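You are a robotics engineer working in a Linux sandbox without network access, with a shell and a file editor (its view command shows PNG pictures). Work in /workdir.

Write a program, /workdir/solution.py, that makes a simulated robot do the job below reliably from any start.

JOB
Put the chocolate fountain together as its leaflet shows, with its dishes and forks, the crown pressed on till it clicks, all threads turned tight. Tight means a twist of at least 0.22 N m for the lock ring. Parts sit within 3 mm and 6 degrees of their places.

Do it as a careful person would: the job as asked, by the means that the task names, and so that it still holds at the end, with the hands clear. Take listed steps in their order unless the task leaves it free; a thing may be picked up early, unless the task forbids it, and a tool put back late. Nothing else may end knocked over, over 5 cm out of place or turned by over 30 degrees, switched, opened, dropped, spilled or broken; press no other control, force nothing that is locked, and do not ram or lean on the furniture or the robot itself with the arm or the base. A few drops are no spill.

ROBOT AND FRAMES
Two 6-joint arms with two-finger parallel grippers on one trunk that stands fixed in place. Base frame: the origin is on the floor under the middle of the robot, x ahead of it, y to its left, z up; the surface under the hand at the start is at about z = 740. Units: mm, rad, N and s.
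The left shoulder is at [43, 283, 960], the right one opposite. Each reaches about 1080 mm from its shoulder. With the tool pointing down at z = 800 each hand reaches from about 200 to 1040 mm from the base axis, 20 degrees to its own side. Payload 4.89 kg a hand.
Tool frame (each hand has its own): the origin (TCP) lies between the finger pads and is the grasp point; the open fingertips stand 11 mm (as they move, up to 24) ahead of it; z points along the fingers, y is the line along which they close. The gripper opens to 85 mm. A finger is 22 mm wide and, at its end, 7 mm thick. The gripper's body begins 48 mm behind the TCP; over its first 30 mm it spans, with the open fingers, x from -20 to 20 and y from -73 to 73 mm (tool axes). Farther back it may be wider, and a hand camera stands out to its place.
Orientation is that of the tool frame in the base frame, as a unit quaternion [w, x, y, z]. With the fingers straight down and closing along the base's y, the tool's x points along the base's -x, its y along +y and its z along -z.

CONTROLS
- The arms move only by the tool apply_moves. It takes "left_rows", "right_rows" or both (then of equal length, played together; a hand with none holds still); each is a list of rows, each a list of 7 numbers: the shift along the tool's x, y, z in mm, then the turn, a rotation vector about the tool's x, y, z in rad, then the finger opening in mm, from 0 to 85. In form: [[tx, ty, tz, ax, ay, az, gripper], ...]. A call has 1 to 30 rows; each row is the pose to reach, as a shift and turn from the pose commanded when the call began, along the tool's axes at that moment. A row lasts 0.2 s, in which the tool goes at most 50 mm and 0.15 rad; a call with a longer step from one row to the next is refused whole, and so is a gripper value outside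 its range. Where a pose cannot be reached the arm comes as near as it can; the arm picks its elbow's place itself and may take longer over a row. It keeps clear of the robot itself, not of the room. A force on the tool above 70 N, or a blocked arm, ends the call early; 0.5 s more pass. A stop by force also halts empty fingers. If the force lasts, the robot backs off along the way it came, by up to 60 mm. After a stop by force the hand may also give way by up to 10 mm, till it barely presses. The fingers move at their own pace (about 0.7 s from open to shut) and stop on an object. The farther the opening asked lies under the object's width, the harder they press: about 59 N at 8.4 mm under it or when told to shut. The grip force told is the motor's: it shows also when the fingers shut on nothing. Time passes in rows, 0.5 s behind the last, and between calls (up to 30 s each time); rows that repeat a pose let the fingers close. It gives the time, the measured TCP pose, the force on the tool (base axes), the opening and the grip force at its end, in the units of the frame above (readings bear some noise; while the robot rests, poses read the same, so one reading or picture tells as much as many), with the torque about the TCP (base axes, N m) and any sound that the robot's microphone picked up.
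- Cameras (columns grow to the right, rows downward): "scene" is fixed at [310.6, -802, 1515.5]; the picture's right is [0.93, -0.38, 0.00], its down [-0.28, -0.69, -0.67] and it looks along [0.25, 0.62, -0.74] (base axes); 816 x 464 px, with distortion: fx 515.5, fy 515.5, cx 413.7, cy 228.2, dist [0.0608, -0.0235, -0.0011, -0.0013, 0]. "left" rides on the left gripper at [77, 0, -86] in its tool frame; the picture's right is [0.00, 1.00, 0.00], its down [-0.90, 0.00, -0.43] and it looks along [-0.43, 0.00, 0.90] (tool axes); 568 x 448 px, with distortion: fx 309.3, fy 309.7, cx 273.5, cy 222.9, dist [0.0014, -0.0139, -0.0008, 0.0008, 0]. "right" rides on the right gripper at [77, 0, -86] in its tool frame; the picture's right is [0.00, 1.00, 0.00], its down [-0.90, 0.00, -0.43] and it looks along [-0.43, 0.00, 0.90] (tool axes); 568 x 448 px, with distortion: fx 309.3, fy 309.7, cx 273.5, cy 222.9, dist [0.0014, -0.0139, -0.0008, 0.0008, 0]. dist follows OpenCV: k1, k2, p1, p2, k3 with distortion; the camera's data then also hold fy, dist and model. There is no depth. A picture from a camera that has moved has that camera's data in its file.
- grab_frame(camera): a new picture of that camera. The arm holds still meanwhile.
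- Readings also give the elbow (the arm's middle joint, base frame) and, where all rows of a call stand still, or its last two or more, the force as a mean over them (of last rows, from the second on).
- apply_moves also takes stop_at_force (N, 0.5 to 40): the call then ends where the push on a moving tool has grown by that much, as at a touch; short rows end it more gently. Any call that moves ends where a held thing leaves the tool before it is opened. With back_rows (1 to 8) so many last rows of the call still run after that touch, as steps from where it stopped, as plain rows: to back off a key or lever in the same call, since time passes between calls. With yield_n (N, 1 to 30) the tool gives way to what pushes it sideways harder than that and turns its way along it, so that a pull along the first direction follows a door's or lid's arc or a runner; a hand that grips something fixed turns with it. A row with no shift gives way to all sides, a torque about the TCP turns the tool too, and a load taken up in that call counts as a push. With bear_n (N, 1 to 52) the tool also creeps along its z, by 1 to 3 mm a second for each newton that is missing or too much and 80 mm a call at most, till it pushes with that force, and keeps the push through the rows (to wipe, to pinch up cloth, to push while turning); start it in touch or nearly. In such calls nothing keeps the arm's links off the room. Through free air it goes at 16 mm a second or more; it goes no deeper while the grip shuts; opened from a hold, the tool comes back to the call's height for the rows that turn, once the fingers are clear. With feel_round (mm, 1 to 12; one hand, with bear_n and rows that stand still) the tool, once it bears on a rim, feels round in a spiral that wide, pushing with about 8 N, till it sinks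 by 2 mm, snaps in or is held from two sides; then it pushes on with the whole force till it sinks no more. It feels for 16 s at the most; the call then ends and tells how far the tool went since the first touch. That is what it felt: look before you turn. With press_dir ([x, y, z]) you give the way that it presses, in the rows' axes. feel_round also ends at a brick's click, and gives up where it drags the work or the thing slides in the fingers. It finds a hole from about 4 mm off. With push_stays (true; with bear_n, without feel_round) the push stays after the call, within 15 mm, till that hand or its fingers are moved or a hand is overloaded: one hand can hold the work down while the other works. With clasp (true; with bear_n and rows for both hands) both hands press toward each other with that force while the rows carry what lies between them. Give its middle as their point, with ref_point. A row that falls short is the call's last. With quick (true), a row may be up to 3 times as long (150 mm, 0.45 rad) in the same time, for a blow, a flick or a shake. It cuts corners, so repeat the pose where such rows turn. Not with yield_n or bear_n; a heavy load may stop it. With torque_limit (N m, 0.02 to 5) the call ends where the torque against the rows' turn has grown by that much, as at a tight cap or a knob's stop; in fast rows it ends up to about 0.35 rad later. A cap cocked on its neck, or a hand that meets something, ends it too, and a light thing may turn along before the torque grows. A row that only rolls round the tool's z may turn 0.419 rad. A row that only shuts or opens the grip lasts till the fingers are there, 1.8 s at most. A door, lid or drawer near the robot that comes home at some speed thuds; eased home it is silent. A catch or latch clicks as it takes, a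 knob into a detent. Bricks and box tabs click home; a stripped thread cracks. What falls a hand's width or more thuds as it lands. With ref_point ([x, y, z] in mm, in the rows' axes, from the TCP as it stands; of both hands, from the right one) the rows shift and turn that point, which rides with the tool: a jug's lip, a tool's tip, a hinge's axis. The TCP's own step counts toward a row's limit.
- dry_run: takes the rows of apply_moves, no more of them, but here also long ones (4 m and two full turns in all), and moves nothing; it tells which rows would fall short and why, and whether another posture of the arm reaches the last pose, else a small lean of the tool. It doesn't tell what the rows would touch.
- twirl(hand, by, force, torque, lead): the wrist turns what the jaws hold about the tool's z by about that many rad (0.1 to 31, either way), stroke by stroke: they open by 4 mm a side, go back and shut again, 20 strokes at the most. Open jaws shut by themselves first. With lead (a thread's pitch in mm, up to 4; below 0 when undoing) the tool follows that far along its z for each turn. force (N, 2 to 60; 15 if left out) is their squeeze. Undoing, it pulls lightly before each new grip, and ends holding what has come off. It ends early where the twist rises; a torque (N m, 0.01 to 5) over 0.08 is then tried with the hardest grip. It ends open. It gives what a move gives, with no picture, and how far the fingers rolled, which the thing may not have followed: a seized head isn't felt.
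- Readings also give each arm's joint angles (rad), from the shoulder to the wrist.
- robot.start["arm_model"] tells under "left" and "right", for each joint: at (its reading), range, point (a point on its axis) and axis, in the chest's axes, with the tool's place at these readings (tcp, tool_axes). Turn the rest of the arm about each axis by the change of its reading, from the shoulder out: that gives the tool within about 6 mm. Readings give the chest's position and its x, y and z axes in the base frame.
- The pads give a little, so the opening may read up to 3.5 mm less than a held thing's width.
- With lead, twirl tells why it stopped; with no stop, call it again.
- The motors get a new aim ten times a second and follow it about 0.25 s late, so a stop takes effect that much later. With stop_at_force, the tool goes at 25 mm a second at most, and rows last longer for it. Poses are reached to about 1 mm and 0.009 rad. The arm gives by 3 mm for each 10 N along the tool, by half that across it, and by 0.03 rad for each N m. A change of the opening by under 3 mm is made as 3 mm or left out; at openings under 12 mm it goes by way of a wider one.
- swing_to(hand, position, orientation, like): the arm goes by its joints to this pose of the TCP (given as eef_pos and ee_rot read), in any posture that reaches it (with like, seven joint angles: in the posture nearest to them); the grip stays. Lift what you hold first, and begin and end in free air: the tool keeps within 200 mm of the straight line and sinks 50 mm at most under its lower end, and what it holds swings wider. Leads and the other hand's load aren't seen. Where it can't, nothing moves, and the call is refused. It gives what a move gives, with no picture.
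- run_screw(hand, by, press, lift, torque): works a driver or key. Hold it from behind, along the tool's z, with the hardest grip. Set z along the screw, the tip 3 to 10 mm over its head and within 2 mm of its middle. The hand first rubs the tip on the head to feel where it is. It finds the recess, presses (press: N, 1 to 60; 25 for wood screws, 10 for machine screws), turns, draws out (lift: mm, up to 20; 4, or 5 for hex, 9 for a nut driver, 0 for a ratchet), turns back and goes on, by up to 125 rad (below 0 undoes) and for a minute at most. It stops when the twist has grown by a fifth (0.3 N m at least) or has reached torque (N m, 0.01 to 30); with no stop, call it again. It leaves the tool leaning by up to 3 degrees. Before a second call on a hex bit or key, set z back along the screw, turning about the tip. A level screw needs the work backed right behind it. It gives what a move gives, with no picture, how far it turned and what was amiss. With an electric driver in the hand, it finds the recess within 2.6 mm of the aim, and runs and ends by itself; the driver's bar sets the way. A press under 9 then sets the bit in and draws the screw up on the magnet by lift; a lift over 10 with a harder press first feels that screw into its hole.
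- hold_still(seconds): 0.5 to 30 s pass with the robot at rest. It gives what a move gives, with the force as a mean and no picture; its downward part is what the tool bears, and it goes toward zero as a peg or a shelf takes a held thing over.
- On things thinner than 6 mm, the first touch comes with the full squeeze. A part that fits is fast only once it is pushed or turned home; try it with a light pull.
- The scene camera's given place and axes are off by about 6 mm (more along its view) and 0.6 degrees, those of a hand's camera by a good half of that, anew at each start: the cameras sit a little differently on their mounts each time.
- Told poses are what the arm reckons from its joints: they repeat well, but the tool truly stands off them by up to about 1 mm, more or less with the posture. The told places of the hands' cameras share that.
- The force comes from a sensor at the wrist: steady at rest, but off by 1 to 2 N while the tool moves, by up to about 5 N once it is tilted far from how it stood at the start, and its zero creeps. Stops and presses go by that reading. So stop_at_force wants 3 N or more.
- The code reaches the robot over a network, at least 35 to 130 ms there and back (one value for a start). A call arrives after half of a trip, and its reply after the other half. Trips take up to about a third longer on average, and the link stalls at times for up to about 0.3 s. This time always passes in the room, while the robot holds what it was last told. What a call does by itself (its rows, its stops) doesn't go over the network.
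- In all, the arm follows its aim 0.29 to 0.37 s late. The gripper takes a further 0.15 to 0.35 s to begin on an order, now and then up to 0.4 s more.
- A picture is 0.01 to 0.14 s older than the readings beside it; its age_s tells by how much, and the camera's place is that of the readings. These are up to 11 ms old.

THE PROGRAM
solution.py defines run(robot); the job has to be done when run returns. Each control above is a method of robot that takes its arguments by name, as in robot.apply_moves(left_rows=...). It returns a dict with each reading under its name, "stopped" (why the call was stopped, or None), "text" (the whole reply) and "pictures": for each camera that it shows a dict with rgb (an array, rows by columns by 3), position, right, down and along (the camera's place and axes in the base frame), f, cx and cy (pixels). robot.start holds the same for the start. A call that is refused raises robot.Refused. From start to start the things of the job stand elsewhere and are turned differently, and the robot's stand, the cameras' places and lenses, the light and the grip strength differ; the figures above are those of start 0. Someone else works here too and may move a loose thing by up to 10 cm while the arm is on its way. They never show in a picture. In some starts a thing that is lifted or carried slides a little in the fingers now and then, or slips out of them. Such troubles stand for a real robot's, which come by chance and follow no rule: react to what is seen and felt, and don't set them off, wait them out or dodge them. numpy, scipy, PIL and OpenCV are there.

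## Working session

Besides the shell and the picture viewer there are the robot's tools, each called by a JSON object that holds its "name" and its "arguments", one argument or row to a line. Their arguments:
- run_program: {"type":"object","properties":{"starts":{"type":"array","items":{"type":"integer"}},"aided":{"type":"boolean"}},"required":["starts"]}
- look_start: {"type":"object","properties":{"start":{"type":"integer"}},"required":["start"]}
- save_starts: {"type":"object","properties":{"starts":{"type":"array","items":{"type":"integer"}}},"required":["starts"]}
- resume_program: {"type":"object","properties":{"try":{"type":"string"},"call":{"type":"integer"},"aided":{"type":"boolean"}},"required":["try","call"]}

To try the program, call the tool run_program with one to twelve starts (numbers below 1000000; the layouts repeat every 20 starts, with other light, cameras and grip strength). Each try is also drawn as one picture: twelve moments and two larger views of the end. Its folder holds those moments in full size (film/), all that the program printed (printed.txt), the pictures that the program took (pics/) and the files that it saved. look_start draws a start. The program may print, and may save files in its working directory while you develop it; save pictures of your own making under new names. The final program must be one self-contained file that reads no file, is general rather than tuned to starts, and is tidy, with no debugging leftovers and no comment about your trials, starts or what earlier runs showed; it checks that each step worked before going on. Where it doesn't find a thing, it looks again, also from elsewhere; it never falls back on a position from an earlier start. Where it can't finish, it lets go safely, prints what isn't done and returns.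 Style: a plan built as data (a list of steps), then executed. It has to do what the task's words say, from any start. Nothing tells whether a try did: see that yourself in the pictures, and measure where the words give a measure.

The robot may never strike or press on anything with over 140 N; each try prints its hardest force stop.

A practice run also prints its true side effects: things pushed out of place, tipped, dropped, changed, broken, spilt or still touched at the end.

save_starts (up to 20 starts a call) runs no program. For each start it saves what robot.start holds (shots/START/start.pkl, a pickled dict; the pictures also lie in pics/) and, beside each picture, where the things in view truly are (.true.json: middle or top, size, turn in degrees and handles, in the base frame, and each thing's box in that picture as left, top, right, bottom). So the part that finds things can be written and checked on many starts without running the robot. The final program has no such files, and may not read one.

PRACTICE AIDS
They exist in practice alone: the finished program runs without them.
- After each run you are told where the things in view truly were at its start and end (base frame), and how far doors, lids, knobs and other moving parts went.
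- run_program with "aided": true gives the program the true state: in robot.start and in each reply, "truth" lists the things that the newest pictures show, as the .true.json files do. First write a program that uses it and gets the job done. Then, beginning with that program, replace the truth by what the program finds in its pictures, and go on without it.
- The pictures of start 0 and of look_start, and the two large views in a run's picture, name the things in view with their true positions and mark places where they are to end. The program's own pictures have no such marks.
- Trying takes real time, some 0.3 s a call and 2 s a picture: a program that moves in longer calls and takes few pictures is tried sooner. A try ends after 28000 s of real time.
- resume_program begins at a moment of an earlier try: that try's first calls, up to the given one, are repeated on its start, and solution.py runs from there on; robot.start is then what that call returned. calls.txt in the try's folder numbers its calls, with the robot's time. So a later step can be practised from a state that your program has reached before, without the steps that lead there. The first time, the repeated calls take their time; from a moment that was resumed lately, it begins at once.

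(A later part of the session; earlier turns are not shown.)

{"name": "run_program", "arguments": {
  "starts": [205,206,207,208,209,210,211,212],
  "aided": true
}}

```text
start 205: the program ran to its end; ended at 700 s after 287 calls; force stops 0; side effects: none; picture: runs/015_start205/film.png
truly, at the start (base frame, mm): fountain base middle [538.0, 107.0, 794.0], turned -3.0 degrees; dip dish middle [378.0, -95.0, 757.0], turned -126.0 degrees; dip dish middle [740.0, -406.0, 757.0], turned 141.0 degrees; steel basin middle [732.0, 342.0, 756.0], turned -172.0 degrees; plastic auger middle [816.0, 166.0, 797.0], turned -69.0 degrees; steel tower middle [728.0, 92.0, 806.0], turned 65.0 degrees; large tier middle [959.0, 310.0, 757.0], turned -114.0 degrees; medium tier middle [812.0, -24.0, 756.0], turned -104.0 degrees; small tier middle [817.0, -152.0, 755.0], turned -129.0 degrees; dipping fork middle [485.0, -151.0, 746.0], turned 143.0 degrees; dipping fork middle [612.0, -185.0, 746.0], turned -162.0 degrees; dipping fork middle [681.0, -129.0, 746.0], turned -173.0 degrees; dipping fork middle [733.0, -173.0, 746.0], turned -176.0 degrees; lock ring middle [1008.0, -327.0, 747.0], turned -178.0 degrees; fountain crown middle [527.0, -364.0, 752.0], turned -138.0 degrees; short red candle middle [646.0, 466.0, 771.0], turned -90.0 degrees
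truly, at the end (base frame, mm): fountain base middle [538.0, 107.0, 794.0], turned -3.0 degrees; dip dish middle [451.0, 43.0, 773.0], turned -126.0 degrees; dip dish middle [617.0, 35.0, 773.0], turned 126.0 degrees; steel basin middle [538.0, 106.0, 818.0], turned -166.0 degrees; plastic auger middle [537.0, 107.0, 891.0], turned -69.0 degrees; steel tower middle [538.0, 107.0, 885.0], turned 64.0 degrees; large tier middle [537.0, 107.0, 858.0], turned -128.0 degrees; medium tier middle [538.0, 107.0, 889.0], turned -89.0 degrees; small tier middle [537.0, 107.0, 918.0], turned -129.0 degrees; dipping fork middle [633.0, 140.0, 834.0], turned 126.0 degrees; dipping fork middle [447.0, 191.0, 834.0], turned 31.0 degrees; dipping fork middle [635.0, 182.0, 834.0], turned 110.0 degrees; dipping fork middle [445.0, 149.0, 834.0], turned 32.0 degrees; fountain crown middle [538.0, 107.0, 953.0], turned -138.0 degrees; candle cup middle [578.0, 497.0, 753.0], turned 0.0 degrees; candle cup middle [578.0, 561.0, 753.0], turned 0.0 degrees
fork [(0.24, array([  5. , -56.2,   0. ])), (0.24, array([ 1.2, -2.7,  0. ])), (0.09, array([ 23.7, -51.5,   0. ]))] #72
  the fork has moved
    found fork 0.42 [ 679.8 -129.6  746.3] 1.57 | err [-1.2 -0.6  0.3] tilt 90 90.0
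    choice 0.52 right [ 679.8 -129.6  746.3] [-1.5 -0.8  0. ]
    sight fork [(0.26, array([ 1.5,  0.9, -0. ])), (0.25, array([  5.3, -54.8,   0. ])), (0.1, array([ 24.6, -49.8,   0. ]))] #75
    sight fork [(0.26, array([  4.1, -55.5,   0. ])), (0.22, array([ 0.3, -1.7,  0. ])), (0.14, array([-10.9, -55.1,   0. ]))] #76
  the fork has moved
    found fork 0.41 [ 679.6 -129.2  746.3] 1.57 | err [-1.4 -0.2  0.3] tilt 90 90.0
    choice 0.52 right [ 679.6 -129.2  746.3] [-1.5 -0.8  0. ]
    sight fork [(0.27, array([ 1.5,  0.4, -0. ])), (0.24, array([  5.3, -55.1,  -0. ])), (0.1, array([ -9.6, -54.8,  -0. ]))] #79
    sight fork [(0.37, array([-0.9, -1.4,  0. ])), (0.24, array([  4. , -55.8,   0. ])), (0.13, array([-11.8, -55.3,   0. ]))] #80
    grip 12.3 [ 3.2  1.7 -0.3]
    load [0.37, 0.45, 0.46, 0.45, 0.37] moved [-0.3 -2.1  3. ] [ 0.2 -0.  -0.2] | err [-1.4  0.3 -0.8] tilt 3 0.2 #81
    fountain 0.49 0.12 [ 0.2 -0.6  0. ] 0.2
    load [0.56, 0.54, 0.46, 0.52, 0.45] moved [ 0.2 -1.4 -0.2] [ 0.8 -0.  -0.8] | err [-0.8  0.9 -0.6] tilt 3 1.3 #82
    fountain 0.48 0.13 [0.  0.3 0. ] -0.1
    said t=651 [641.2 161.8 881.1] w 12.3 F [-2.6, 0.7, 3.1] ['stopped in row 18 (right hand): the force on the tool changed by as much as was asked; ']
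    down [ 0.8  0.5 -0.8]
    down [ 0.8  0.5 -0.8]
    check fork 0.56 0.74 [-1.1  0.4 -1.1] 0.4 | err [-1.3  0.3 -1.1] tilt 0 0.4 #83
done: fork 3 into its holder
    choice 0.88 right [ 484.1 -150.9  746.3] [-2.2 -0.8 -0. ]
    sight fork [(0.38, array([ 0.4, -0.5, -0. ])), (0.24, array([-34. , -44.2,  -0. ])), (0.09, array([-18.9, -52.7,  -0. ]))] #84
    sight fork [(0.34, array([0.2, 0.3, 0. ])), (0.24, array([-34.4, -43.5,   0. ])), (0.18, array([-13.5, -17.2,   0. ]))] #85
    grip 12.3 [ 0.3 -0.9  0.5]
    load [0.55, 0.54, 0.55, 0.57, 0.48] moved [-0.6 -1.  -1.8] [ 0.2  0.  -0.2] | err [ 0.4 -1.8  0.8] tilt 1 0.5 #86
    fountain 0.45 0.21 [-0.2 -0.3  0. ] -0.2
    said t=691 [644.5 123.9 881.3] w 12.3 F [-1.8, -0.2, 2.1] ['stopped in row 19 (right hand): the force on the tool changed by as much as was asked; ']
    down [ 0.6 -0.1  1.1]
    down [ 0.6 -0.1  1.1]
    check fork 0.53 0.74 [-1.4 -0.4 -0.1] 0.5 | err [-1.4 -0.7 -0.1] tilt 0 0.5 #87
done: fork 4 into its holder
done: hands clear

start 206: the program ran to its end; ended at 630 s after 267 calls; force stops 0; side effects: none; picture: runs/015_start206/film.png
truly, at the start (base frame, mm): fountain base middle [645.0, -91.0, 794.0], turned -91.0 degrees; dip dish middle [381.0, -376.0, 757.0], turned 56.0 degrees; dip dish middle [376.0, -199.0, 757.0], turned 176.0 degrees; steel basin middle [419.0, 62.0, 756.0], turned 63.0 degrees; plastic auger middle [813.0, 93.0, 797.0], turned -103.0 degrees; steel tower middle [742.0, 98.0, 806.0], turned 88.0 degrees; large tier middle [861.0, 209.0, 757.0], turned -101.0 degrees; medium tier middle [759.0, -378.0, 756.0], turned 27.0 degrees; small tier middle [877.0, -534.0, 755.0], turned -82.0 degrees; dipping fork middle [464.0, -225.0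, 746.0], turned -158.0 degrees; dipping fork middle [530.0, -345.0, 746.0], turned 172.0 degrees; dipping fork middle [603.0, -339.0, 746.0], turned -150.0 degrees; dipping fork middle [669.0, -300.0, 746.0], turned -175.0 degrees; lock ring middle [529.0, -569.0, 747.0], turned 94.0 degrees; fountain crown middle [662.0, -502.0, 752.0], turned 67.0 degrees; short red candle middle [596.0, 316.0, 771.0], turned -90.0 degrees
truly, at the end (base frame, mm): fountain base middle [645.0, -91.0, 794.0], turned -91.0 degrees; dip dish middle [575.0, -173.0, 773.0], turned 101.0 degrees; steel basin middle [644.0, -91.0, 818.0], turned 62.0 degrees; plastic auger middle [645.0, -91.0, 891.0], turned -103.0 degrees; steel tower middle [645.0, -91.0, 885.0], turned 88.0 degrees; large tier middle [645.0, -92.0, 858.0], turned -102.0 degrees; medium tier middle [645.0, -91.0, 889.0], turned 77.0 degrees; small tier middle [645.0, -92.0, 918.0], turned -67.0 degrees; dipping fork middle [727.0, 1.0, 834.0], turned -24.0 degrees; dipping fork middle [685.0, 2.0, 834.0], turned -25.0 degrees; dipping fork middle [681.0, -186.0, 834.0], turned 29.0 degrees; dipping fork middle [723.0, -187.0, 834.0], turned 18.0 degrees; lock ring middle [645.0, -91.0, 812.0], turned 71.0 degrees; candle block middle [596.0, 385.0, 748.0], turned -90.0 degrees; short red candle middle [596.0, 316.0, 771.0], turned -90.0 degrees; candle cup middle [528.0, 283.0, 753.0], turned 0.0 degrees
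ight [ 530.5 -345.8  746.3] [-1.7 -0.8  0. ]
    sight fork [(0.38, array([-0.6,  0.2,  0. ])), (0.23, array([-10.2, -54.7,   0. ])), (0.12, array([  5.7, -55.4,   0. ]))] #70
    sight fork [(0.35, array([ 0.1, -0.1, -0. ])), (0.25, array([ -9.3, -54.7,   0. ])), (0.16, array([  5.8, -55.4,   0. ]))] #71
    grip 12.5 [ 0.3  0.3 -0.7]
    load [0.48, 0.56, 0.56, 0.43, 0.5] moved [ 0.6 -0.6  2.6] [ 0.1 -0.  -0.1] | err [ 0.4  0.3 -0.1] tilt 0 0.2 #72
    fountain 0.63 0.21 [-0. -0.  0.] 0.1
    said t=562 [665.5  11.2 883. ] w 12.5 F [1.4, 0.4, 2.7] ['stopped in row 19 (right hand): the force on the tool changed by as much as was asked; ']
    down [ 0.1 -0.8 -0.3]
    down [ 0.1 -0.8 -0.3]
    check fork 0.58 0.74 [ 1.3 -0.5 -0.7] 0.5 | err [-0.1  0.3 -0.7] tilt 0 0.5 #73
done: fork 2 into its holder
    choice 0.54 right [ 668.9 -300.3  746.3] [-1.5 -0.8  0. ]
    sight fork [(0.36, array([-0.2, -1.7,  0. ])), (0.25, array([  2.7, -56. ,   0. ])), (0.07, array([  2. , -22.6,   0. ]))] #74
    sight fork [(0.35, array([ 0.2,  1.5, -0. ])), (0.25, array([  3.3, -53.9,  -0. ])), (0.16, array([ 18.6, -51. ,  -0. ]))] #75
    grip 12.5 [ 0.1 -0.9 -0.9]
    load [0.56, 0.54, 0.57, 0.48, 0.51] moved [-0.3 -0.5  1.5] [ 0.1  0.  -0.1] | err [ 0.7  0.9 -0.3] tilt 0 0.2 #76
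    fountain 0.61 0.12 [-0.4 -0.8  0. ] 0.1
    said t=592 [ 703.4 -193.1  882.8] w 12.5 F [0.5, 0.3, 1.3] ['stopped in row 18 (right hand): the force on the tool changed by as much as was asked; ']
    down [ 0.7  0.5 -0.4]
    down [ 0.7  0.5 -0.4]
    check fork 0.46 0.74 [ 1.2  0.6 -1.1] 0.3 | err [-0.3  0.4 -1.1] tilt 0 0.3 #77
done: fork 3 into its holder
    choice 0.28 right [ 602.9 -339.6  746.3] [-1.1 -0.8  0. ]
    sight fork [(0.36, array([-0.4, -0.3,  0. ])), (0.23, array([ 26.2, -48.9,   0. ])), (0.09, array([ 10.4, -55. ,   0. ]))] #78
    sight fork [(0.38, array([ 0.5, -0.1, -0. ])), (0.25, array([ 27.1, -48.7,   0. ])), (0.24, array([  9.4, -16.5,   0. ]))] #79
    grip 12.5 [-0.3 -0.6  0.2]
    load [0.59, 0.58, 0.58, 0.49, 0.57] moved [0.3 0.4 1.5] [-0.2  0.   0.2] | err [-0.1  0.7  0.1] tilt 0 0.1 #80
    fountain 0.56 0.21 [0.2 0.3 0. ] -0.1
    said t=623 [ 662.1 -195.6  882.6] w 12.5 F [0.5, 0.7, 0.3] ['stopped in row 18 (right hand): the force on the tool changed by as much as was asked; ']
    down [ 1.3  0.5 -0.3]
    down [ 1.3  0.5 -0.3]
    check fork 0.48 0.74 [ 1.7  0.6 -1.1] 0.7 | err [-0.   0.2 -1.2] tilt 0 0.7 #81
done: fork 4 into its holder
done: hands clear

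start 207: the program crashed; ended at 365 s after 136 calls; force stops 0; side effects: fountain tower is still touched; picture: runs/015_start207/film.png
truly, at the start (base frame, mm): fountain base middle [723.0, -35.0, 794.0], turned -93.0 degrees; dip dish middle [692.0, -452.0, 757.0], turned -11.0 degrees; dip dish middle [543.0, -184.0, 757.0], turned 56.0 degrees; steel basin middle [638.0, 198.0, 756.0], turned 14.0 degrees; plastic auger middle [897.0, 105.0, 797.0], turned -64.0 degrees; steel tower middle [1078.0, 97.0, 806.0], turned -23.0 degrees; large tier middle [841.0, 217.0, 757.0], turned -71.0 degrees; medium tier middle [910.0, -456.0, 756.0], turned -69.0 degrees; small tier middle [874.0, -327.0, 755.0], turned -166.0 degrees; dipping fork middle [628.0, -255.0, 746.0], turned 180.0 degrees; dipping fork middle [673.0, -292.0, 746.0], turned -173.0 degrees; dipping fork middle [735.0, -281.0, 746.0], turned -176.0 degrees; dipping fork middle [791.0, -249.0, 746.0], turned 179.0 degrees; lock ring middle [795.0, -515.0, 747.0], turned 103.0 degrees; fountain crown middle [565.0, -439.0, 752.0], turned -58.0 degrees; candle cup middle [628.0, 333.0, 753.0], turned 0.0 degrees
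truly, at the end (base frame, mm): fountain base middle [723.0, -35.0, 794.0], turned -93.0 degrees; dip dish middle [659.0, 51.0, 773.0], turned -41.0 degrees; dip dish middle [651.0, -114.0, 773.0], turned 71.0 degrees; steel basin middle [723.0, -34.0, 818.0], turned 0.0 degrees; plastic auger middle [723.0, -35.0, 891.0], turned -64.0 degrees; steel tower middle [724.0, -35.0, 1038.0], turned -23.0 degrees; large tier middle [841.0, 217.0, 757.0], turned -71.0 degrees; medium tier middle [910.0, -456.0, 756.0], turned -69.0 degrees; small tier middle [874.0, -327.0, 755.0], turned -166.0 degrees; dipping fork middle [628.0, -255.0, 746.0], turned 180.0 degrees; dipping fork middle [673.0, -292.0, 746.0], turned -173.0 degrees; dipping fork middle [735.0, -281.0, 746.0], turned -176.0 degrees; dipping fork middle [791.0, -249.0, 746.0], turned 179.0 degrees; lock ring middle [723.0, -35.0, 812.0], turned 104.0 degrees; fountain crown middle [565.0, -439.0, 752.0], turned -58.0 degrees; fountain leaflet middle [1040.0, -166.0, 873.0], turned -90.0 degrees
', 'stopped: the twist at the wrist rose to the torque asked for']
    fountain 0.59 0.41 [-0.2  0.2 -0. ] 0.1
    check lock ring 0.56 0.78 [-0.3 -0.1 -0.5] 0.1 | err [-0.5  0.6 -0.5] tilt 0 0.1 #39
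done: lock ring turned tight
    choice 0.91 left [898.1 104.7 797. ] [-0.3  0.2 -0. ]
    sight auger [(0.26, array([-0.4,  0.3,  0. ])), (0.08, array([12.4, -2.3,  0. ])), (0.07, array([21.9, -3. ,  0. ]))] #40
    sight auger [(0.22, array([-0.1, -0.3, -0. ])), (0.16, array([ 3.9, -1.5,  0. ])), (0.05, array([14. , -4.1,  0. ]))] #41
    grip 21.2 [ 0.4  1.  -1.1]
    load [0.32, 0.31, 0.24, 0.29, 0.3] moved [-0.4 -1.2  0.1] [ 0.3 -0.  -0.1] | err [ 0.9 -0.1  0.2] tilt 0 0.3 #42
    fountain 0.59 0.44 [ 1.3 -0.2  0. ] 0.1
    said t=345 [720.9 -33.4 936.8] w 21.2 F [1.0, -1.9, 1.2] ['stopped in row 8 (left hand): the force on the tool changed by as much as was asked; ']
    down [ 0.3 -0.3 -0.1]
    down [ 0.3 -0.3 -0.1]
    check auger 0.38 1.0 [ 0.1  0.  -0.7] 0.4 | err [ 0.7  0.5 -0.7] tilt 0 0.4 #43
done: auger onto the drive pin
    choice 3.72 left [1079.2   97.   805.8] [-0.5  1.   0. ]
    TOOLDIFF [-0.1  0.4 -1.4]
    sight tower [(0.24, array([-1.2,  0.3,  0. ])), (0.04, array([-29.8, -16. ,   0. ])), (0.03, array([  1.6, -26.9,   0. ]))] #44
    sight tower [(0.23, array([-0.5,  0.1,  0. ])), (0.01, array([-30.4,  11.9,  -0. ])), (0.0, array([ 15.2, -27.1,  -0. ]))] #45
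    grip 29.6 [ 0.1  0.2 -0.5]
    load [0.36, 0.28, 0.33, 0.22, 0.35] moved [-0.7 -0.7 -0.2] [ 0. -0. -0.] | err [-0.9  1.1 -0.6] tilt 0 0.1 #46
Traceback (most recent call last):
  File "solution.py", line 1588, in run
    reason = carry_out(job, action, arguments)
  File "solution.py", line 1574, in carry_out
    action(job, attempt, *arguments)
    ~~~~~~^^^^^^^^^^^^^^^^^^^^^^^^^^
  File "solution.py", line 1448, in assemble
    if self.lower(arm, seat):
       ~~~~~~~~~~^^^^^^^^^^^
  File "solution.py", line 1403, in lower
    self.sight_fountain(view, [self.sight_load(arm, view)])
    ~~~~~~~~~~~~~~~~~~~^^^^^^^^^^^^^^^^^^^^^^^^^^^^^^^^^^^^
  File "solution.py", line 1281, in sight_fountain
    self.shift_fountain(likeliest(turns, self.base, view, covers)[0])
                        ~~~~~~~~~~~~~~~~~~~~~~~~~~~~~~~~~~~~~~~~~^^^
IndexError: list index out of range

start 208: the program ran to its end; ended at 621 s after 264 calls; force stops 0; side effects: none; picture: runs/015_start208/film.png
truly, at the start (base frame, mm): fountain base middle [733.0, -80.0, 794.0], turned -90.0 degrees; dip dish middle [686.0, -442.0, 757.0], turned 59.0 degrees; dip dish middle [630.0, -564.0, 757.0], turned -98.0 degrees; steel basin middle [661.0, 156.0, 756.0], turned -73.0 degrees; plastic auger middle [823.0, 75.0, 797.0], turned -54.0 degrees; steel tower middle [890.0, -72.0, 806.0], turned 176.0 degrees; large tier middle [957.0, 169.0, 757.0], turned 10.0 degrees; medium tier middle [874.0, -279.0, 756.0], turned -86.0 degrees; small tier middle [807.0, -438.0, 755.0], turned -99.0 degrees; dipping fork middle [595.0, -309.0, 746.0], turned -172.0 degrees; dipping fork middle [650.0, -286.0, 746.0], turned -178.0 degrees; dipping fork middle [697.0, -282.0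, 746.0], turned -170.0 degrees; dipping fork middle [765.0, -298.0, 746.0], turned 156.0 degrees; lock ring middle [527.0, -285.0, 747.0], turned -9.0 degrees; fountain crown middle [903.0, -539.0, 752.0], turned 157.0 degrees; candle cup middle [628.0, 283.0, 753.0], turned 0.0 degrees
truly, at the end (base frame, mm): fountain base middle [733.0, -80.0, 794.0], turned -90.0 degrees; dip dish middle [664.0, -163.0, 773.0], turned 106.0 degrees; dip dish middle [664.0, 3.0, 773.0], turned -101.0 degrees; steel basin middle [732.0, -80.0, 818.0], turned -105.0 degrees; plastic auger middle [732.0, -80.0, 891.0], turned -54.0 degrees; steel tower middle [733.0, -80.0, 885.0], turned 176.0 degrees; large tier middle [732.0, -80.0, 858.0], turned 10.0 degrees; medium tier middle [732.0, -80.0, 889.0], turned -120.0 degrees; small tier middle [733.0, -80.0, 918.0], turned -99.0 degrees; dipping fork middle [813.0, 14.0, 834.0], turned -23.0 degrees; dipping fork middle [771.0, 14.0, 834.0], turned -29.0 degrees; dipping fork middle [812.0, -174.0, 834.0], turned 25.0 degrees; dipping fork middle [770.0, -174.0, 834.0], turned 34.0 degrees; lock ring middle [733.0, -80.0, 812.0], turned 5.0 degrees; fountain crown middle [733.0, -80.0, 953.0], turned 160.0 degrees; candle cup middle [628.0, 475.0, 753.0], turned 0.0 degrees
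 -52.9,   0. ]))] #65
    sight fork [(0.34, array([ 0.3, -0.1, -0. ])), (0.24, array([  1.2, -55.6,   0. ])), (0.1, array([ 17.4, -52.6,   0. ]))] #66
    grip 12.6 [-0.3  0.1 -0.2]
    load [0.56, 0.56, 0.54, 0.42, 0.55] moved [0.1 0.7 1.1] [-0.1 -0.   0.1] | err [ 1.   0.2 -0.1] tilt 0 0.1 #67
    fountain 0.55 0.21 [-0.1  0.3 -0. ] -0.1
    said t=548 [752.7  24.5 882.4] w 12.6 F [-1.2, 0.5, -0.5] ['stopped in row 19 (right hand): the force on the tool changed by as much as was asked; ']
    down [-0.2  0.3  0.3]
    down [-0.2  0.3  0.3]
    check fork 0.48 0.74 [ 1.2 -0.9 -0.3] 0.6 | err [ 0.5  0.2 -0.3] tilt 0 0.6 #68
done: fork 2 into its holder
    choice 1.12 right [ 696.8 -280.9  746.3] [-1.4 -0.6  0. ]
    sight fork [(0.39, array([ 0.4, -1.2,  0. ])), (0.18, array([  8.5, -56.1,   0. ])), (0.09, array([ 25.7, -51.3,   0. ]))] #69
    sight fork [(0.28, array([0.8, 0.1, 0. ])), (0.16, array([  8.2, -53.2,   0. ])), (0.1, array([ 22.9, -51. ,   0. ]))] #70
    grip 12.6 [-1.2 -0.7  0.8]
    load [0.6, 0.58, 0.59, 0.48, 0.59] moved [0.2 1.8 0.4] [-0.3 -0.   0.5] | err [ 0.4  0.9 -0. ] tilt 1 0.7 #71
    fountain 0.54 0.07 [ 1.  -1.2  0. ] 0.8
    load [0.58, 0.56, 0.57, 0.57, 0.53] moved [ 0.2  0.1 -0.1] [-0. -0.  0.] | err [ 0.2 -0.1 -0. ] tilt 0 0.1 #72
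    fountain 0.55 0.08 [-0.4 -0.3  0. ] 0.1
    said t=580 [ 792.5 -183.6  879.7] w 12.6 F [-0.5, -0.1, -0.5] ['stopped in row 18 (right hand): the force on the tool changed by as much as was asked; ']
    down [0.5 0.2 0.2]
    down [0.5 0.2 0.2]
    check fork 0.44 0.73 [ 1.4  0.4 -0.2] 0.3 | err [ 1.2  0.3 -0.2] tilt 0 0.3 #73
done: fork 3 into its holder
    choice 0.44 right [ 764.6 -298.1  746.3] [-2.  -0.8  0. ]
    sight fork [(0.41, array([ 0.5, -1.2,  0. ])), (0.21, array([-20.7, -52.6,   0. ])), (0.16, array([-10.8, -54.7,   0. ]))] #74
    sight fork [(0.4, array([ 0.2,  0.4, -0. ])), (0.26, array([-24.1, -49.5,   0. ])), (0.11, array([-15. , -51.9,   0. ]))] #75
    grip 12.6 [-0.7 -0.7  0.2]
    load [0.61, 0.59, 0.59, 0.56, 0.58] moved [-0.1  0.8  0.2] [-0.1 -0.   0.1] | err [ 0.4  0.4 -0.5] tilt 0 0.2 #76
    fountain 0.53 0.21 [0.2 0.3 0. ] -0.2
    said t=614 [ 754.1 -185.7  882.6] w 12.6 F [0.9, 0.2, -0.2] ['stopped in row 19 (right hand): the force on the tool changed by as much as was asked; ']
    down [ 0.6 -0.   0.2]
    down [ 0.6 -0.   0.2]
    check fork 0.48 0.74 [ 1.   0.5 -0.3] 0.3 | err [ 0.7  0.4 -0.3] tilt 0 0.3 #77
done: fork 4 into its holder
done: hands clear

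start 209: the program ran to its end; ended at 611 s after 260 calls; force stops 0; side effects: none; picture: runs/015_start209/film.png
truly, at the start (base frame, mm): fountain base middle [546.0, -140.0, 794.0], turned -86.0 degrees; dip dish middle [510.0, -556.0, 757.0], turned 120.0 degrees; dip dish middle [767.0, -589.0, 757.0], turned -46.0 degrees; steel basin middle [413.0, 99.0, 756.0], turned 170.0 degrees; plastic auger middle [731.0, -128.0, 797.0], turned -117.0 degrees; steel tower middle [669.0, 72.0, 806.0], turned 19.0 degrees; large tier middle [784.0, 131.0, 757.0], turned -106.0 degrees; medium tier middle [707.0, -339.0, 756.0], turned -92.0 degrees; small tier middle [724.0, -448.0, 755.0], turned -80.0 degrees; dipping fork middle [388.0, -353.0, 746.0], turned 158.0 degrees; dipping fork middle [494.0, -372.0, 746.0], turned -161.0 degrees; dipping fork middle [578.0, -354.0, 746.0], turned 172.0 degrees; dipping fork middle [634.0, -359.0, 746.0], turned -178.0 degrees; lock ring middle [615.0, -488.0, 747.0], turned 34.0 degrees; fountain crown middle [638.0, -609.0, 752.0], turned 58.0 degrees; short red candle middle [546.0, 266.0, 771.0], turned -90.0 degrees
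truly, at the end (base frame, mm): fountain base middle [546.0, -140.0, 794.0], turned -86.0 degrees; dip dish middle [473.0, -62.0, 773.0], turned 119.0 degrees; dip dish middle [483.0, -227.0, 773.0], turned 29.0 degrees; steel basin middle [546.0, -139.0, 818.0], turned 174.0 degrees; plastic auger middle [546.0, -140.0, 891.0], turned -117.0 degrees; steel tower middle [546.0, -140.0, 885.0], turned 19.0 degrees; large tier middle [545.0, -140.0, 858.0], turned -106.0 degrees; medium tier middle [546.0, -140.0, 889.0], turned -61.0 degrees; small tier middle [545.0, -140.0, 918.0], turned -51.0 degrees; dipping fork middle [589.0, -231.0, 834.0], turned 37.0 degrees; dipping fork middle [578.0, -43.0, 834.0], turned -26.0 degrees; dipping fork middle [631.0, -229.0, 834.0], turned 36.0 degrees; dipping fork middle [620.0, -40.0, 834.0], turned -30.0 degrees; lock ring middle [546.0, -140.0, 812.0], turned 26.0 degrees; fountain crown middle [546.0, -140.0, 953.0], turned 57.0 degrees; candle cup middle [478.0, 425.0, 753.0], turned 0.0 degrees
 746.3] [-1.3 -0.8  0. ]
    sight fork [(0.32, array([ 0.2, -1. ,  0. ])), (0.2, array([ 18. , -56.8,   0. ])), (0.17, array([  6.7, -22. ,   0. ]))] #68
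    sight fork [(0.26, array([0.7, 0.1, 0. ])), (0.23, array([ 17. , -52.8,   0. ])), (0.15, array([  7.1, -21.6,   0. ]))] #69
    grip 12.4 [-1.8 -0.4 -0.2]
    load [0.5, 0.5, 0.42, 0.34, 0.48] moved [0.4 1.7 1.2] [-0.4  0.   0.4] | err [-0.7  1.3 -1.3] tilt 2 0.7 #70
    fountain 0.53 0.21 [-0.4 -0.2  0. ] 0.0
    said t=538 [557.1 -34.3 881.3] w 12.4 F [2.1, 2.2, 2.0] ['stopped in row 18 (right hand): the force on the tool changed by as much as was asked; ']
    down [ 0.8 -0.1 -0.9]
    down [ 0.8 -0.1 -0.9]
    check fork 0.53 0.75 [ 1.8 -0.9 -0.9] 0.6 | err [-1.3  0.3 -0.9] tilt 0 0.6 #71
done: fork 2 into its holder
    choice 0.36 right [ 577.2 -354.   746.3] [-1.7 -0.8 -0. ]
    TOOLDIFF [-0.1 -1.1 -0.7]
    sight fork [(0.38, array([-0.3, -1. ,  0. ])), (0.23, array([ -8.8, -55.9,   0. ])), (0.13, array([  6.4, -56.4,   0. ]))] #72
    sight fork [(0.35, array([ 0.1,  0. , -0. ])), (0.24, array([ -8.4, -54.7,   0. ])), (0.17, array([  6.3, -55.1,   0. ]))] #73
    grip 12.4 [-0.5  0.3  0. ]
    load [0.57, 0.56, 0.49, 0.54, 0.55] moved [0.6 0.7 1.4] [-0.2  0.   0.2] | err [-0.9  0.6 -1. ] tilt 0 0.3 #74
    fountain 0.61 0.15 [ 0.2 -1.2  0. ] -0.3
    said t=570 [ 613.  -240.8  881.8] w 12.4 F [1.8, 0.3, 3.2] ['stopped in row 18 (right hand): the force on the tool changed by as much as was asked; ']
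    down [ 0.5 -0.4 -0.8]
    down [ 0.5 -0.4 -0.8]
    check fork 0.44 0.75 [ 1.7  0.8 -0.8] 0.6 | err [-0.5  0.7 -0.8] tilt 0 0.6 #75
done: fork 3 into its holder
    choice 1.38 right [ 387.6 -353.   746.3] [-2.  -0.8 -0. ]
    sight fork [(0.39, array([-0.2, -0.7, -0. ])), (0.25, array([-21.8, -51.9,  -0. ])), (0.11, array([-10.3, -55.2,  -0. ]))] #76
    sight fork [(0.37, array([ 0.1,  0. , -0. ])), (0.25, array([-21.4, -51.3,   0. ])), (0.15, array([ -7., -55.,   0.]))] #77
    grip 12.4 [-0.9 -0.3 -0.1]
    load [0.62, 0.61, 0.53, 0.6, 0.54] moved [0.8 1.2 0.7] [-0.4  0.   0.4] | err [-0.6  0.5 -0.9] tilt 1 0.7 #78
    fountain 0.61 0.21 [0.6 0.3 0. ] -0.4
    said t=604 [ 572.  -243.   882.2] w 12.4 F [1.9, -0.1, 3.1] ['stopped in row 19 (right hand): the force on the tool changed by as much as was asked; ']
    down [ 0.7  0.3 -0.8]
    down [ 0.7  0.3 -0.8]
    check fork 0.47 0.75 [ 1.3  0.7 -0.9] 0.4 | err [-0.5  0.  -0.9] tilt 0 0.4 #79
done: fork 4 into its holder
done: hands clear

start 210: the program ran to its end; ended at 760 s after 308 calls; force stops 0; side effects: none; picture: runs/015_start210/film.png
truly, at the start (base frame, mm): fountain base middle [566.0, -103.0, 794.0], turned -89.0 degrees; dip dish middle [348.0, -206.0, 757.0], turned 18.0 degrees; dip dish middle [603.0, -481.0, 757.0], turned 175.0 degrees; steel basin middle [548.0, 113.0, 756.0], turned -87.0 degrees; plastic auger middle [671.0, 47.0, 797.0], turned -91.0 degrees; steel tower middle [724.0, -111.0, 806.0], turned -103.0 degrees; large tier middle [811.0, 108.0, 757.0], turned -21.0 degrees; medium tier middle [706.0, -317.0, 756.0], turned -81.0 degrees; small tier middle [708.0, -472.0, 755.0], turned -94.0 degrees; dipping fork middle [398.0, -343.0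, 746.0], turned 165.0 degrees; dipping fork middle [504.0, -389.0, 746.0], turned 169.0 degrees; dipping fork middle [565.0, -365.0, 746.0], turned 179.0 degrees; dipping fork middle [612.0, -308.0, 746.0], turned -166.0 degrees; lock ring middle [498.0, -567.0, 747.0], turned 166.0 degrees; fountain crown middle [689.0, -608.0, 752.0], turned -41.0 degrees; short red candle middle [546.0, 266.0, 771.0], turned -90.0 degrees
truly, at the end (base frame, mm): fountain base middle [566.0, -104.0, 794.0], turned -88.0 degrees; dip dish middle [501.0, -189.0, 773.0], turned 49.0 degrees; dip dish middle [496.0, -23.0, 773.0], turned 163.0 degrees; steel basin middle [566.0, -103.0, 818.0], turned -83.0 degrees; plastic auger middle [566.0, -104.0, 891.0], turned -91.0 degrees; steel tower middle [566.0, -103.0, 885.0], turned -94.0 degrees; large tier middle [567.0, -103.0, 858.0], turned -20.0 degrees; medium tier middle [566.0, -103.0, 889.0], turned -80.0 degrees; small tier middle [566.0, -103.0, 918.0], turned -94.0 degrees; dipping fork middle [607.0, -197.0, 834.0], turned 72.0 degrees; dipping fork middle [601.0, -8.0, 834.0], turned -28.0 degrees; dipping fork middle [649.0, -195.0, 834.0], turned 29.0 degrees; dipping fork middle [643.0, -7.0, 834.0], turned -17.0 degrees; lock ring middle [566.0, -104.0, 812.0], turned -173.0 degrees; fountain crown middle [566.0, -103.0, 953.0], turned -49.0 degrees; short red candle middle [546.0, 312.0, 771.0], turned -90.0 degrees
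] ['stopped in row 17 (right hand): the force on the tool changed by as much as was asked; ']
    found fork 0.34 [ 563.8 -370.3  746.3] 1.57 | err [-0.2  0.7  0.3] tilt 90 90.0
    choice 0.32 right [ 563.8 -370.3  746.3] [-1.6 -0.8  0. ]
    sight fork [(0.42, array([ 0.4, -0.5,  0. ])), (0.24, array([ -1., -56.,   0.])), (0.15, array([ -0.3, -22.9,   0. ]))] #79
    sight fork [(0.38, array([ 0.1,  0.3, -0. ])), (0.25, array([ -1.3, -55.1,   0. ])), (0.16, array([ -0.6, -21.7,   0. ]))] #80
    grip 12.5 [-0.3 -0.2 -0.7]
    load [0.58, 0.56, 0.58, 0.48, 0.58] moved [0.  0.2 0.8] [ 0. -0. -0.] | err [ 0.3  1.4 -0.8] tilt 0 0.1 #81
    fountain 0.58 0.11 [-0.3 -0.1  0. ] -0.1
    said t=698 [ 631.7 -203.9  882.1] w 12.5 F [-1.0, -0.7, 1.2] ['stopped in row 18 (right hand): the force on the tool changed by as much as was asked; ']
    down [ 0.5  0.1 -0.1]
    down [ 0.5  0.1 -0.1]
    check fork 0.55 0.74 [ 1.4  0.4 -0.4] 0.3 | err [ 0.3  1.  -0.4] tilt 0 0.3 #82
done: fork 3 into its holder
    choice 0.63 right [ 398.  -343.2  746.3] [-1.9 -0.8 -0. ]
    sight fork [(0.38, array([-0. , -0.1,  0. ])), (0.25, array([-15.8, -53.4,   0. ])), (0.13, array([ -0.5, -56. ,   0. ]))] #83
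    sight fork [(0.37, array([ 0.3,  0.1, -0. ])), (0.2, array([-12.2, -54. ,   0. ])), (0.13, array([ -1.8, -55.3,   0. ]))] #84
    grip 12.5 [-0.4 -0.2 -0.2]
    said t=715 [ 384.1 -388.8  807.2] w 2.9 F [0.3, -0.9, -0.6] ['stopped in row 4 (right hand): the held thing left the tool; the commanded pose is now the measured one']
  the fork slipped out of the fingers
    found fork 0.37 [ 391.9 -342.8  746.3] 1.57 | err [-0.1  0.2  0.3] tilt 90 90.0
    choice 0.93 right [ 391.9 -342.8  746.3] [-1.9 -0.8  0. ]
    sight fork [(0.36, array([ 0.2, -0.2,  0. ])), (0.25, array([-18. , -52.9,   0. ])), (0.14, array([ -2.6, -55.9,   0. ]))] #87
    sight fork [(0.3, array([ 0.5,  0.1, -0. ])), (0.26, array([-17.7, -52.5,   0. ])), (0.18, array([ -5.4, -16.5,   0. ]))] #88
    grip 12.5 [-0.7  0.4 -0.5]
    load [0.48, 0.48, 0.46, 0.39, 0.48] moved [0.  0.3 1.2] [ 0. -0. -0.] | err [-0.7  0.6  0. ] tilt 0 0.0 #89
    fountain 0.58 0.18 [-0.1  0.   0. ] -0.3
    said t=753 [ 588.8 -204.7  882.2] w 12.5 F [0.0, 0.3, 1.4] ['stopped in row 19 (right hand): the force on the tool changed by as much as was asked; ']
    down [1.2 0.2 0.1]
    down [1.2 0.2 0.1]
    check fork 0.53 0.74 [ 1.9  0.7 -0.5] 0.4 | err [ 0.3  1.6 -0.5] tilt 0 0.4 #90
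done: fork 4 into its holder
done: hands clear

start 211: the program ran to its end; ended at 635 s after 267 calls; force stops 0; side effects: none; picture: runs/015_start211/film.png
truly, at the start (base frame, mm): fountain base middle [601.0, -105.0, 794.0], turned -178.0 degrees; dip dish middle [750.0, -604.0, 757.0], turned 176.0 degrees; dip dish middle [474.0, -341.0, 757.0], turned -161.0 degrees; steel basin middle [604.0, 137.0, 756.0], turned -110.0 degrees; plastic auger middle [800.0, 17.0, 797.0], turned -104.0 degrees; steel tower middle [803.0, -128.0, 806.0], turned -119.0 degrees; large tier middle [803.0, 156.0, 757.0], turned 109.0 degrees; medium tier middle [801.0, -270.0, 756.0], turned -84.0 degrees; small tier middle [548.0, -548.0, 755.0], turned 140.0 degrees; dipping fork middle [547.0, -320.0, 746.0], turned 178.0 degrees; dipping fork middle [615.0, -327.0, 746.0], turned -175.0 degrees; dipping fork middle [661.0, -330.0, 746.0], turned -179.0 degrees; dipping fork middle [720.0, -340.0, 746.0], turned 177.0 degrees; lock ring middle [768.0, -475.0, 747.0], turned -17.0 degrees; fountain crown middle [865.0, -471.0, 752.0], turned -33.0 degrees; short red candle middle [646.0, 316.0, 771.0], turned -90.0 degrees
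truly, at the end (base frame, mm): fountain base middle [600.0, -105.0, 794.0], turned -178.0 degrees; dip dish middle [515.0, -40.0, 773.0], turned 176.0 degrees; dip dish middle [681.0, -34.0, 773.0], turned -116.0 degrees; steel basin middle [600.0, -105.0, 818.0], turned -105.0 degrees; plastic auger middle [600.0, -105.0, 891.0], turned -104.0 degrees; steel tower middle [600.0, -105.0, 885.0], turned -119.0 degrees; large tier middle [599.0, -105.0, 858.0], turned 109.0 degrees; medium tier middle [599.0, -105.0, 889.0], turned -83.0 degrees; small tier middle [600.0, -105.0, 918.0], turned 140.0 degrees; dipping fork middle [696.0, -182.0, 834.0], turned 42.0 degrees; dipping fork middle [507.0, -146.0, 834.0], turned -27.0 degrees; dipping fork middle [508.0, -188.0, 834.0], turned -15.0 degrees; dipping fork middle [696.0, -140.0, 834.0], turned -110.0 degrees; lock ring middle [600.0, -105.0, 812.0], turned -70.0 degrees; fountain crown middle [600.0, -105.0, 953.0], turned -34.0 degrees; candle cup middle [578.0, 475.0, 753.0], turned 0.0 degrees
rray([  4.8, -58.2,   0. ]))] #69
    sight fork [(0.37, array([-0.2, -0.1, -0. ])), (0.18, array([ -2.8, -55.6,   0. ])), (0.11, array([ 11. , -54.6,   0. ]))] #70
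    grip 12.2 [ 1.3 -0.4  0.4]
    load [0.55, 0.53, 0.55, 0.55, 0.48] moved [-0.6 -2.2  1.6] [ 0.8 -0.  -0.8] | err [ 0.1 -0.8 -0.8] tilt 2 1.2 #71
    fountain 0.61 0.19 [1. 1. 0.] -0.3
    load [0.5, 0.48, 0.41, 0.49, 0.42] moved [ 0.3 -0.3 -0.4] [ 0.2  0.  -0.2] | err [ 0.4 -1.  -0.4] tilt 0 0.3 #72
    fountain 0.6 0.2 [0.2 0.  0. ] 0.0
    said t=569 [ 703.3 -119.8  881.9] w 12.2 F [0.8, -0.6, 1.5] ['stopped in row 18 (right hand): the force on the tool changed by as much as was asked; ']
    down [-0.4 -0.5 -0.3]
    down [-0.4 -0.5 -0.3]
    check fork 0.45 0.74 [-0.2 -1.2 -0.6] 0.5 | err [-0.1 -0.6 -0.6] tilt 0 0.5 #73
done: fork 2 into its holder
    choice 1.06 right [ 660.3 -329.9  746.3] [-1.6 -0.6  0. ]
    sight fork [(0.38, array([ 0.9, -0. ,  0. ])), (0.14, array([  3.3, -55.7,   0. ])), (0.1, array([ 1.2, 23. ,  0. ]))] #74
    sight fork [(0.34, array([-0.2,  0.1, -0. ])), (0.16, array([ -0.5, -54. ,   0. ])), (0.14, array([-0.1, 11.7,  0. ]))] #75
    grip 12.2 [ 0.5  0.1 -0.4]
    load [0.46, 0.44, 0.45, 0.36, 0.28] moved [-0.4 -0.7  0.8] [ 0.2  0.  -0.3] | err [ 0.8  0.4 -0.2] tilt 1 0.5 #76
    fountain 0.51 0.24 [-0.4  0.1 -0. ] -0.1
    said t=598 [ 488.  -182.4  878.3] w 12.2 F [0.9, -2.5, 0.5] ['stopped in row 19 (right hand): the force on the tool changed by as much as was asked; ']
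    down [ 0.  -0.3 -0.3]
    down [ 0.  -0.3 -0.3]
    check fork 0.5 0.73 [ 1.   0.1 -0.6] 0.3 | err [ 1.4  0.4 -0.6] tilt 0 0.3 #77
done: fork 3 into its holder
    choice 0.31 right [ 614.5 -326.8  746.3] [-1.5 -0.8 -0. ]
    sight fork [(0.36, array([0.5, 0. , 0. ])), (0.23, array([  3.6, -55.5,   0. ])), (0.13, array([0., 9., 0.]))] #78
    sight fork [(0.38, array([ 0.3, -0.4, -0. ])), (0.22, array([  3.3, -55.9,   0. ])), (0.13, array([-0.3, 10.3,  0. ]))] #79
    grip 12.2 [-0.7  0.6  0.4]
    load [0.55, 0.54, 0.53, 0.48, 0.41] moved [0.  0.7 1. ] [-0.2 -0.   0.2] | err [ 1.4  0.3 -0.8] tilt 0 0.3 #80
    fountain 0.52 0.29 [ 0.2 -0.3 -0. ] -0.1
    said t=628 [ 489.6 -136.2  881. ] w 12.2 F [0.7, -3.0, 1.9] ['stopped in row 18 (right hand): the force on the tool changed by as much as was asked; ']
    down [ 1.3  0.2 -0.3]
    down [ 1.3  0.2 -0.3]
    check fork 0.57 0.74 [ 1.2 -0.1 -0.6] 0.5 | err [ 1.3  0.3 -0.6] tilt 0 0.5 #81
done: fork 4 into its holder
done: hands clear

start 212: the program ran to its end; ended at 609 s after 256 calls; force stops 0; side effects: none; picture: runs/015_start212/film.png
truly, at the start (base frame, mm): fountain base middle [688.0, 32.0, 794.0], turned -80.0 degrees; dip dish middle [634.0, -479.0, 757.0], turned 97.0 degrees; dip dish middle [701.0, -393.0, 757.0], turned 25.0 degrees; steel basin middle [720.0, 272.0, 756.0], turned -89.0 degrees; plastic auger middle [856.0, 191.0, 797.0], turned -87.0 degrees; steel tower middle [844.0, 254.0, 806.0], turned -106.0 degrees; large tier middle [964.0, 271.0, 757.0], turned -21.0 degrees; medium tier middle [812.0, -413.0, 756.0], turned -16.0 degrees; small tier middle [876.0, -8.0, 755.0], turned 78.0 degrees; dipping fork middle [627.0, -250.0, 746.0], turned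 172.0 degrees; dipping fork middle [669.0, -244.0, 746.0], turned -179.0 degrees; dipping fork middle [845.0, -141.0, 746.0], turned 175.0 degrees; dipping fork middle [731.0, -232.0, 746.0], turned 165.0 degrees; lock ring middle [557.0, -157.0, 747.0], turned -129.0 degrees; fountain crown middle [972.0, -367.0, 752.0], turned -158.0 degrees; candle cup middle [628.0, 383.0, 753.0], turned 0.0 degrees
truly, at the end (base frame, mm): fountain base middle [687.0, 32.0, 794.0], turned -80.0 degrees; dip dish middle [635.0, -62.0, 773.0], turned 122.0 degrees; dip dish middle [606.0, 101.0, 773.0], turned 11.0 degrees; steel basin middle [687.0, 32.0, 818.0], turned -91.0 degrees; plastic auger middle [688.0, 32.0, 891.0], turned -87.0 degrees; steel tower middle [687.0, 32.0, 885.0], turned -106.0 degrees; large tier middle [687.0, 32.0, 858.0], turned -21.0 degrees; medium tier middle [687.0, 32.0, 889.0], turned -19.0 degrees; small tier middle [688.0, 32.0, 918.0], turned 77.0 degrees; dipping fork middle [783.0, -47.0, 834.0], turned 30.0 degrees; dipping fork middle [749.0, 139.0, 834.0], turned -22.0 degrees; dipping fork middle [741.0, -54.0, 834.0], turned 43.0 degrees; lock ring middle [687.0, 32.0, 812.0], turned -137.0 degrees; fountain crown middle [687.0, 32.0, 953.0], turned -161.0 degrees; candle cup middle [628.0, 511.0, 753.0], turned 0.0 degrees; candle cup middle [628.0, 575.0, 753.0], turned 0.0 degrees
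250.7  746.3] [-1.7 -0.8 -0. ]
    sight fork [(0.36, array([ 0. , -0.1,  0. ])), (0.25, array([ -9.4, -55. ,   0. ])), (0.17, array([-1.5, -8.9,  0. ]))] #65
    sight fork [(0.35, array([-0.2, -0.1, -0. ])), (0.26, array([ -9.4, -54.7,   0. ])), (0.17, array([ -3.8, -21.3,   0. ]))] #66
    grip 12.5 [ 0.8 -0.3 -0.1]
    load [0.48, 0.46, 0.46, 0.42, 0.35] moved [ 0.4 -0.   0.8] [ 0.2 -0.  -0.2] | err [ 1.  -0.7  0.3] tilt 0 0.3 #67
    fountain 0.59 0.21 [ 0.3 -0.1 -0. ] 0.0
    said t=537 [691.4 139.  882.4] w 12.5 F [-3.4, -1.9, -0.1] ['stopped in row 19 (right hand): the force on the tool changed by as much as was asked; ']
    down [ 1.4 -0.6  0.2]
    down [ 1.4 -0.6  0.2]
    check fork 0.57 0.74 [ 1.1 -0.6  0.1] 0.7 | err [ 1.6 -0.2  0.1] tilt 0 0.7 #68
done: fork 2 into its holder
    choice 0.75 right [ 669.9 -244.6  746.3] [-1.6 -0.8  0. ]
    TOOLDIFF [-0.3 -0.8 -0.9]
    sight fork [(0.38, array([-0.1, -0.7,  0. ])), (0.26, array([ -0.9, -56.2,   0. ])), (0.17, array([ -0.3, -11.4,   0. ]))] #69
    sight fork [(0.37, array([-0. , -0.3, -0. ])), (0.25, array([ -0.8, -55.6,   0. ])), (0.16, array([ -0.4, -17.2,   0. ]))] #70
    grip 12.5 [ 0.  -0.1 -0.8]
    load [0.53, 0.53, 0.47, 0.47, 0.52] moved [1.1 0.7 2. ] [-0.  0.  0.] | err [0.5 0.2 0.1] tilt 0 0.2 #71
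    fountain 0.6 0.12 [-0.5 -0.7  0. ] 0.4
    said t=567 [766.4 -56.5 883.7] w 12.5 F [-2.1, -2.2, 1.0] ['stopped in row 18 (right hand): the force on the tool changed by as much as was asked; ']
    down [0.2 0.6 0.1]
    down [0.2 0.6 0.1]
    check fork 0.5 0.74 [ 0.9  0.5 -0.1] 0.4 | err [ 0.8  0.6 -0.1] tilt 0 0.4 #72
done: fork 3 into its holder
    choice 0.43 right [ 732.3 -232.8  746.3] [-1.9 -0.8  0. ]
    sight fork [(0.39, array([-0.3, -0.3,  0. ])), (0.25, array([-16.4, -53.6,   0. ])), (0.2, array([ -1. , -56.1,   0. ]))] #73
    sight fork [(0.39, array([-0.1,  0. , -0. ])), (0.26, array([-16.4, -53. ,   0. ])), (0.17, array([ -6.8, -21.1,   0. ]))] #74
    grip 12.5 [-0.1 -0.4 -0.1]
    load [0.58, 0.56, 0.51, 0.56, 0.57] moved [-0.   0.2  0.8] [ 0.1 -0.  -0.1] | err [ 0.6  0.  -0.7] tilt 1 0.5 #75
    fountain 0.62 0.21 [ 0.3  0.4 -0. ] -0.3
    said t=600 [727.8 -68.2 882.4] w 12.5 F [-1.7, -1.8, 1.4] ['stopped in row 18 (right hand): the force on the tool changed by as much as was asked; ']
    down [0.7 0.8 0.1]
    down [0.7 0.8 0.1]
    check fork 0.54 0.74 [ 0.8  0.8 -0.3] 0.4 | err [ 1.2  0.2 -0.3] tilt 0 0.4 #76
done: fork 4 into its holder
done: hands clear
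```

```bash
cd /workdir && for d in runs/015*; do echo == $d; grep -n -E "^  [a-z]|review|TRUTH|left the tool|inspect|way " $d/printed.txt | cut -c1-200; done
```

```text
== runs/015_start205
35:    inspect auger [814.8 165.8 797. ]
36:    way -3.5 -4.5 21
37:    way -3.5 -4.5 22
163:    said t=512 [536.5 106.7 997.1] w 34.8 F [-0.1, 1.0, 0.1] ['stopped in row 3 (right hand): the held thing left the tool; the commanded pose is now the measured one']
189:  the fork has moved
194:  the fork has moved
== runs/015_start206
130:    said t=405 [ 706.3 -265.8  918.1] w 33.3 F [0.0, -0.1, 0.6] ['stopped in row 5 (right hand): the held thing left the tool; the commanded pose is now the measured one']
131:  the medium tier slipped out of the fingers
169:    said t=506 [ 644.1  -93.1 1007.3] w 33.9 F [0.1, -0.6, -0.1] ['stopped in row 4 (right hand): the held thing left the tool; the commanded pose is now the measured one']
== runs/015_start207
36:    inspect tower [1077.6   96.9  805.8]
37:    way 5.4 4.4 21
38:    way 5.4 4.4 4
40:    inspect auger [897.2 105.  797. ]
41:    way 5.4 4.4 6
42:    way -3.5 -4.5 10
== runs/015_start208
160:    said t=492 [ 732.   -79.6 1007.3] w 30.3 F [-0.1, 0.2, -1.5] ['stopped in row 4 (right hand): the held thing left the tool; the commanded pose is now the measured one']
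== runs/015_start209
37:    inspect auger [ 730.  -127.7  797. ]
165:    said t=484 [ 544.8 -141.  1003.3] w 34.4 F [-0.6, -0.8, -0.2] ['stopped in row 3 (right hand): the held thing left the tool; the commanded pose is now the measured one']
== runs/015_start210
215:  the fork does not go onto its seat
233:    said t=715 [ 384.1 -388.8  807.2] w 2.9 F [0.3, -0.9, -0.6] ['stopped in row 4 (right hand): the held thing left the tool; the commanded pose is now the measured one']
234:  the fork slipped out of the fingers
== runs/015_start211
174:  the fork has moved
== runs/015_start212
94:    review tower 0.28 1.0 [-0.1 -0.1 -0. ]
95:    review auger 0.27 1.0 [-0.1  0.   0. ]
```

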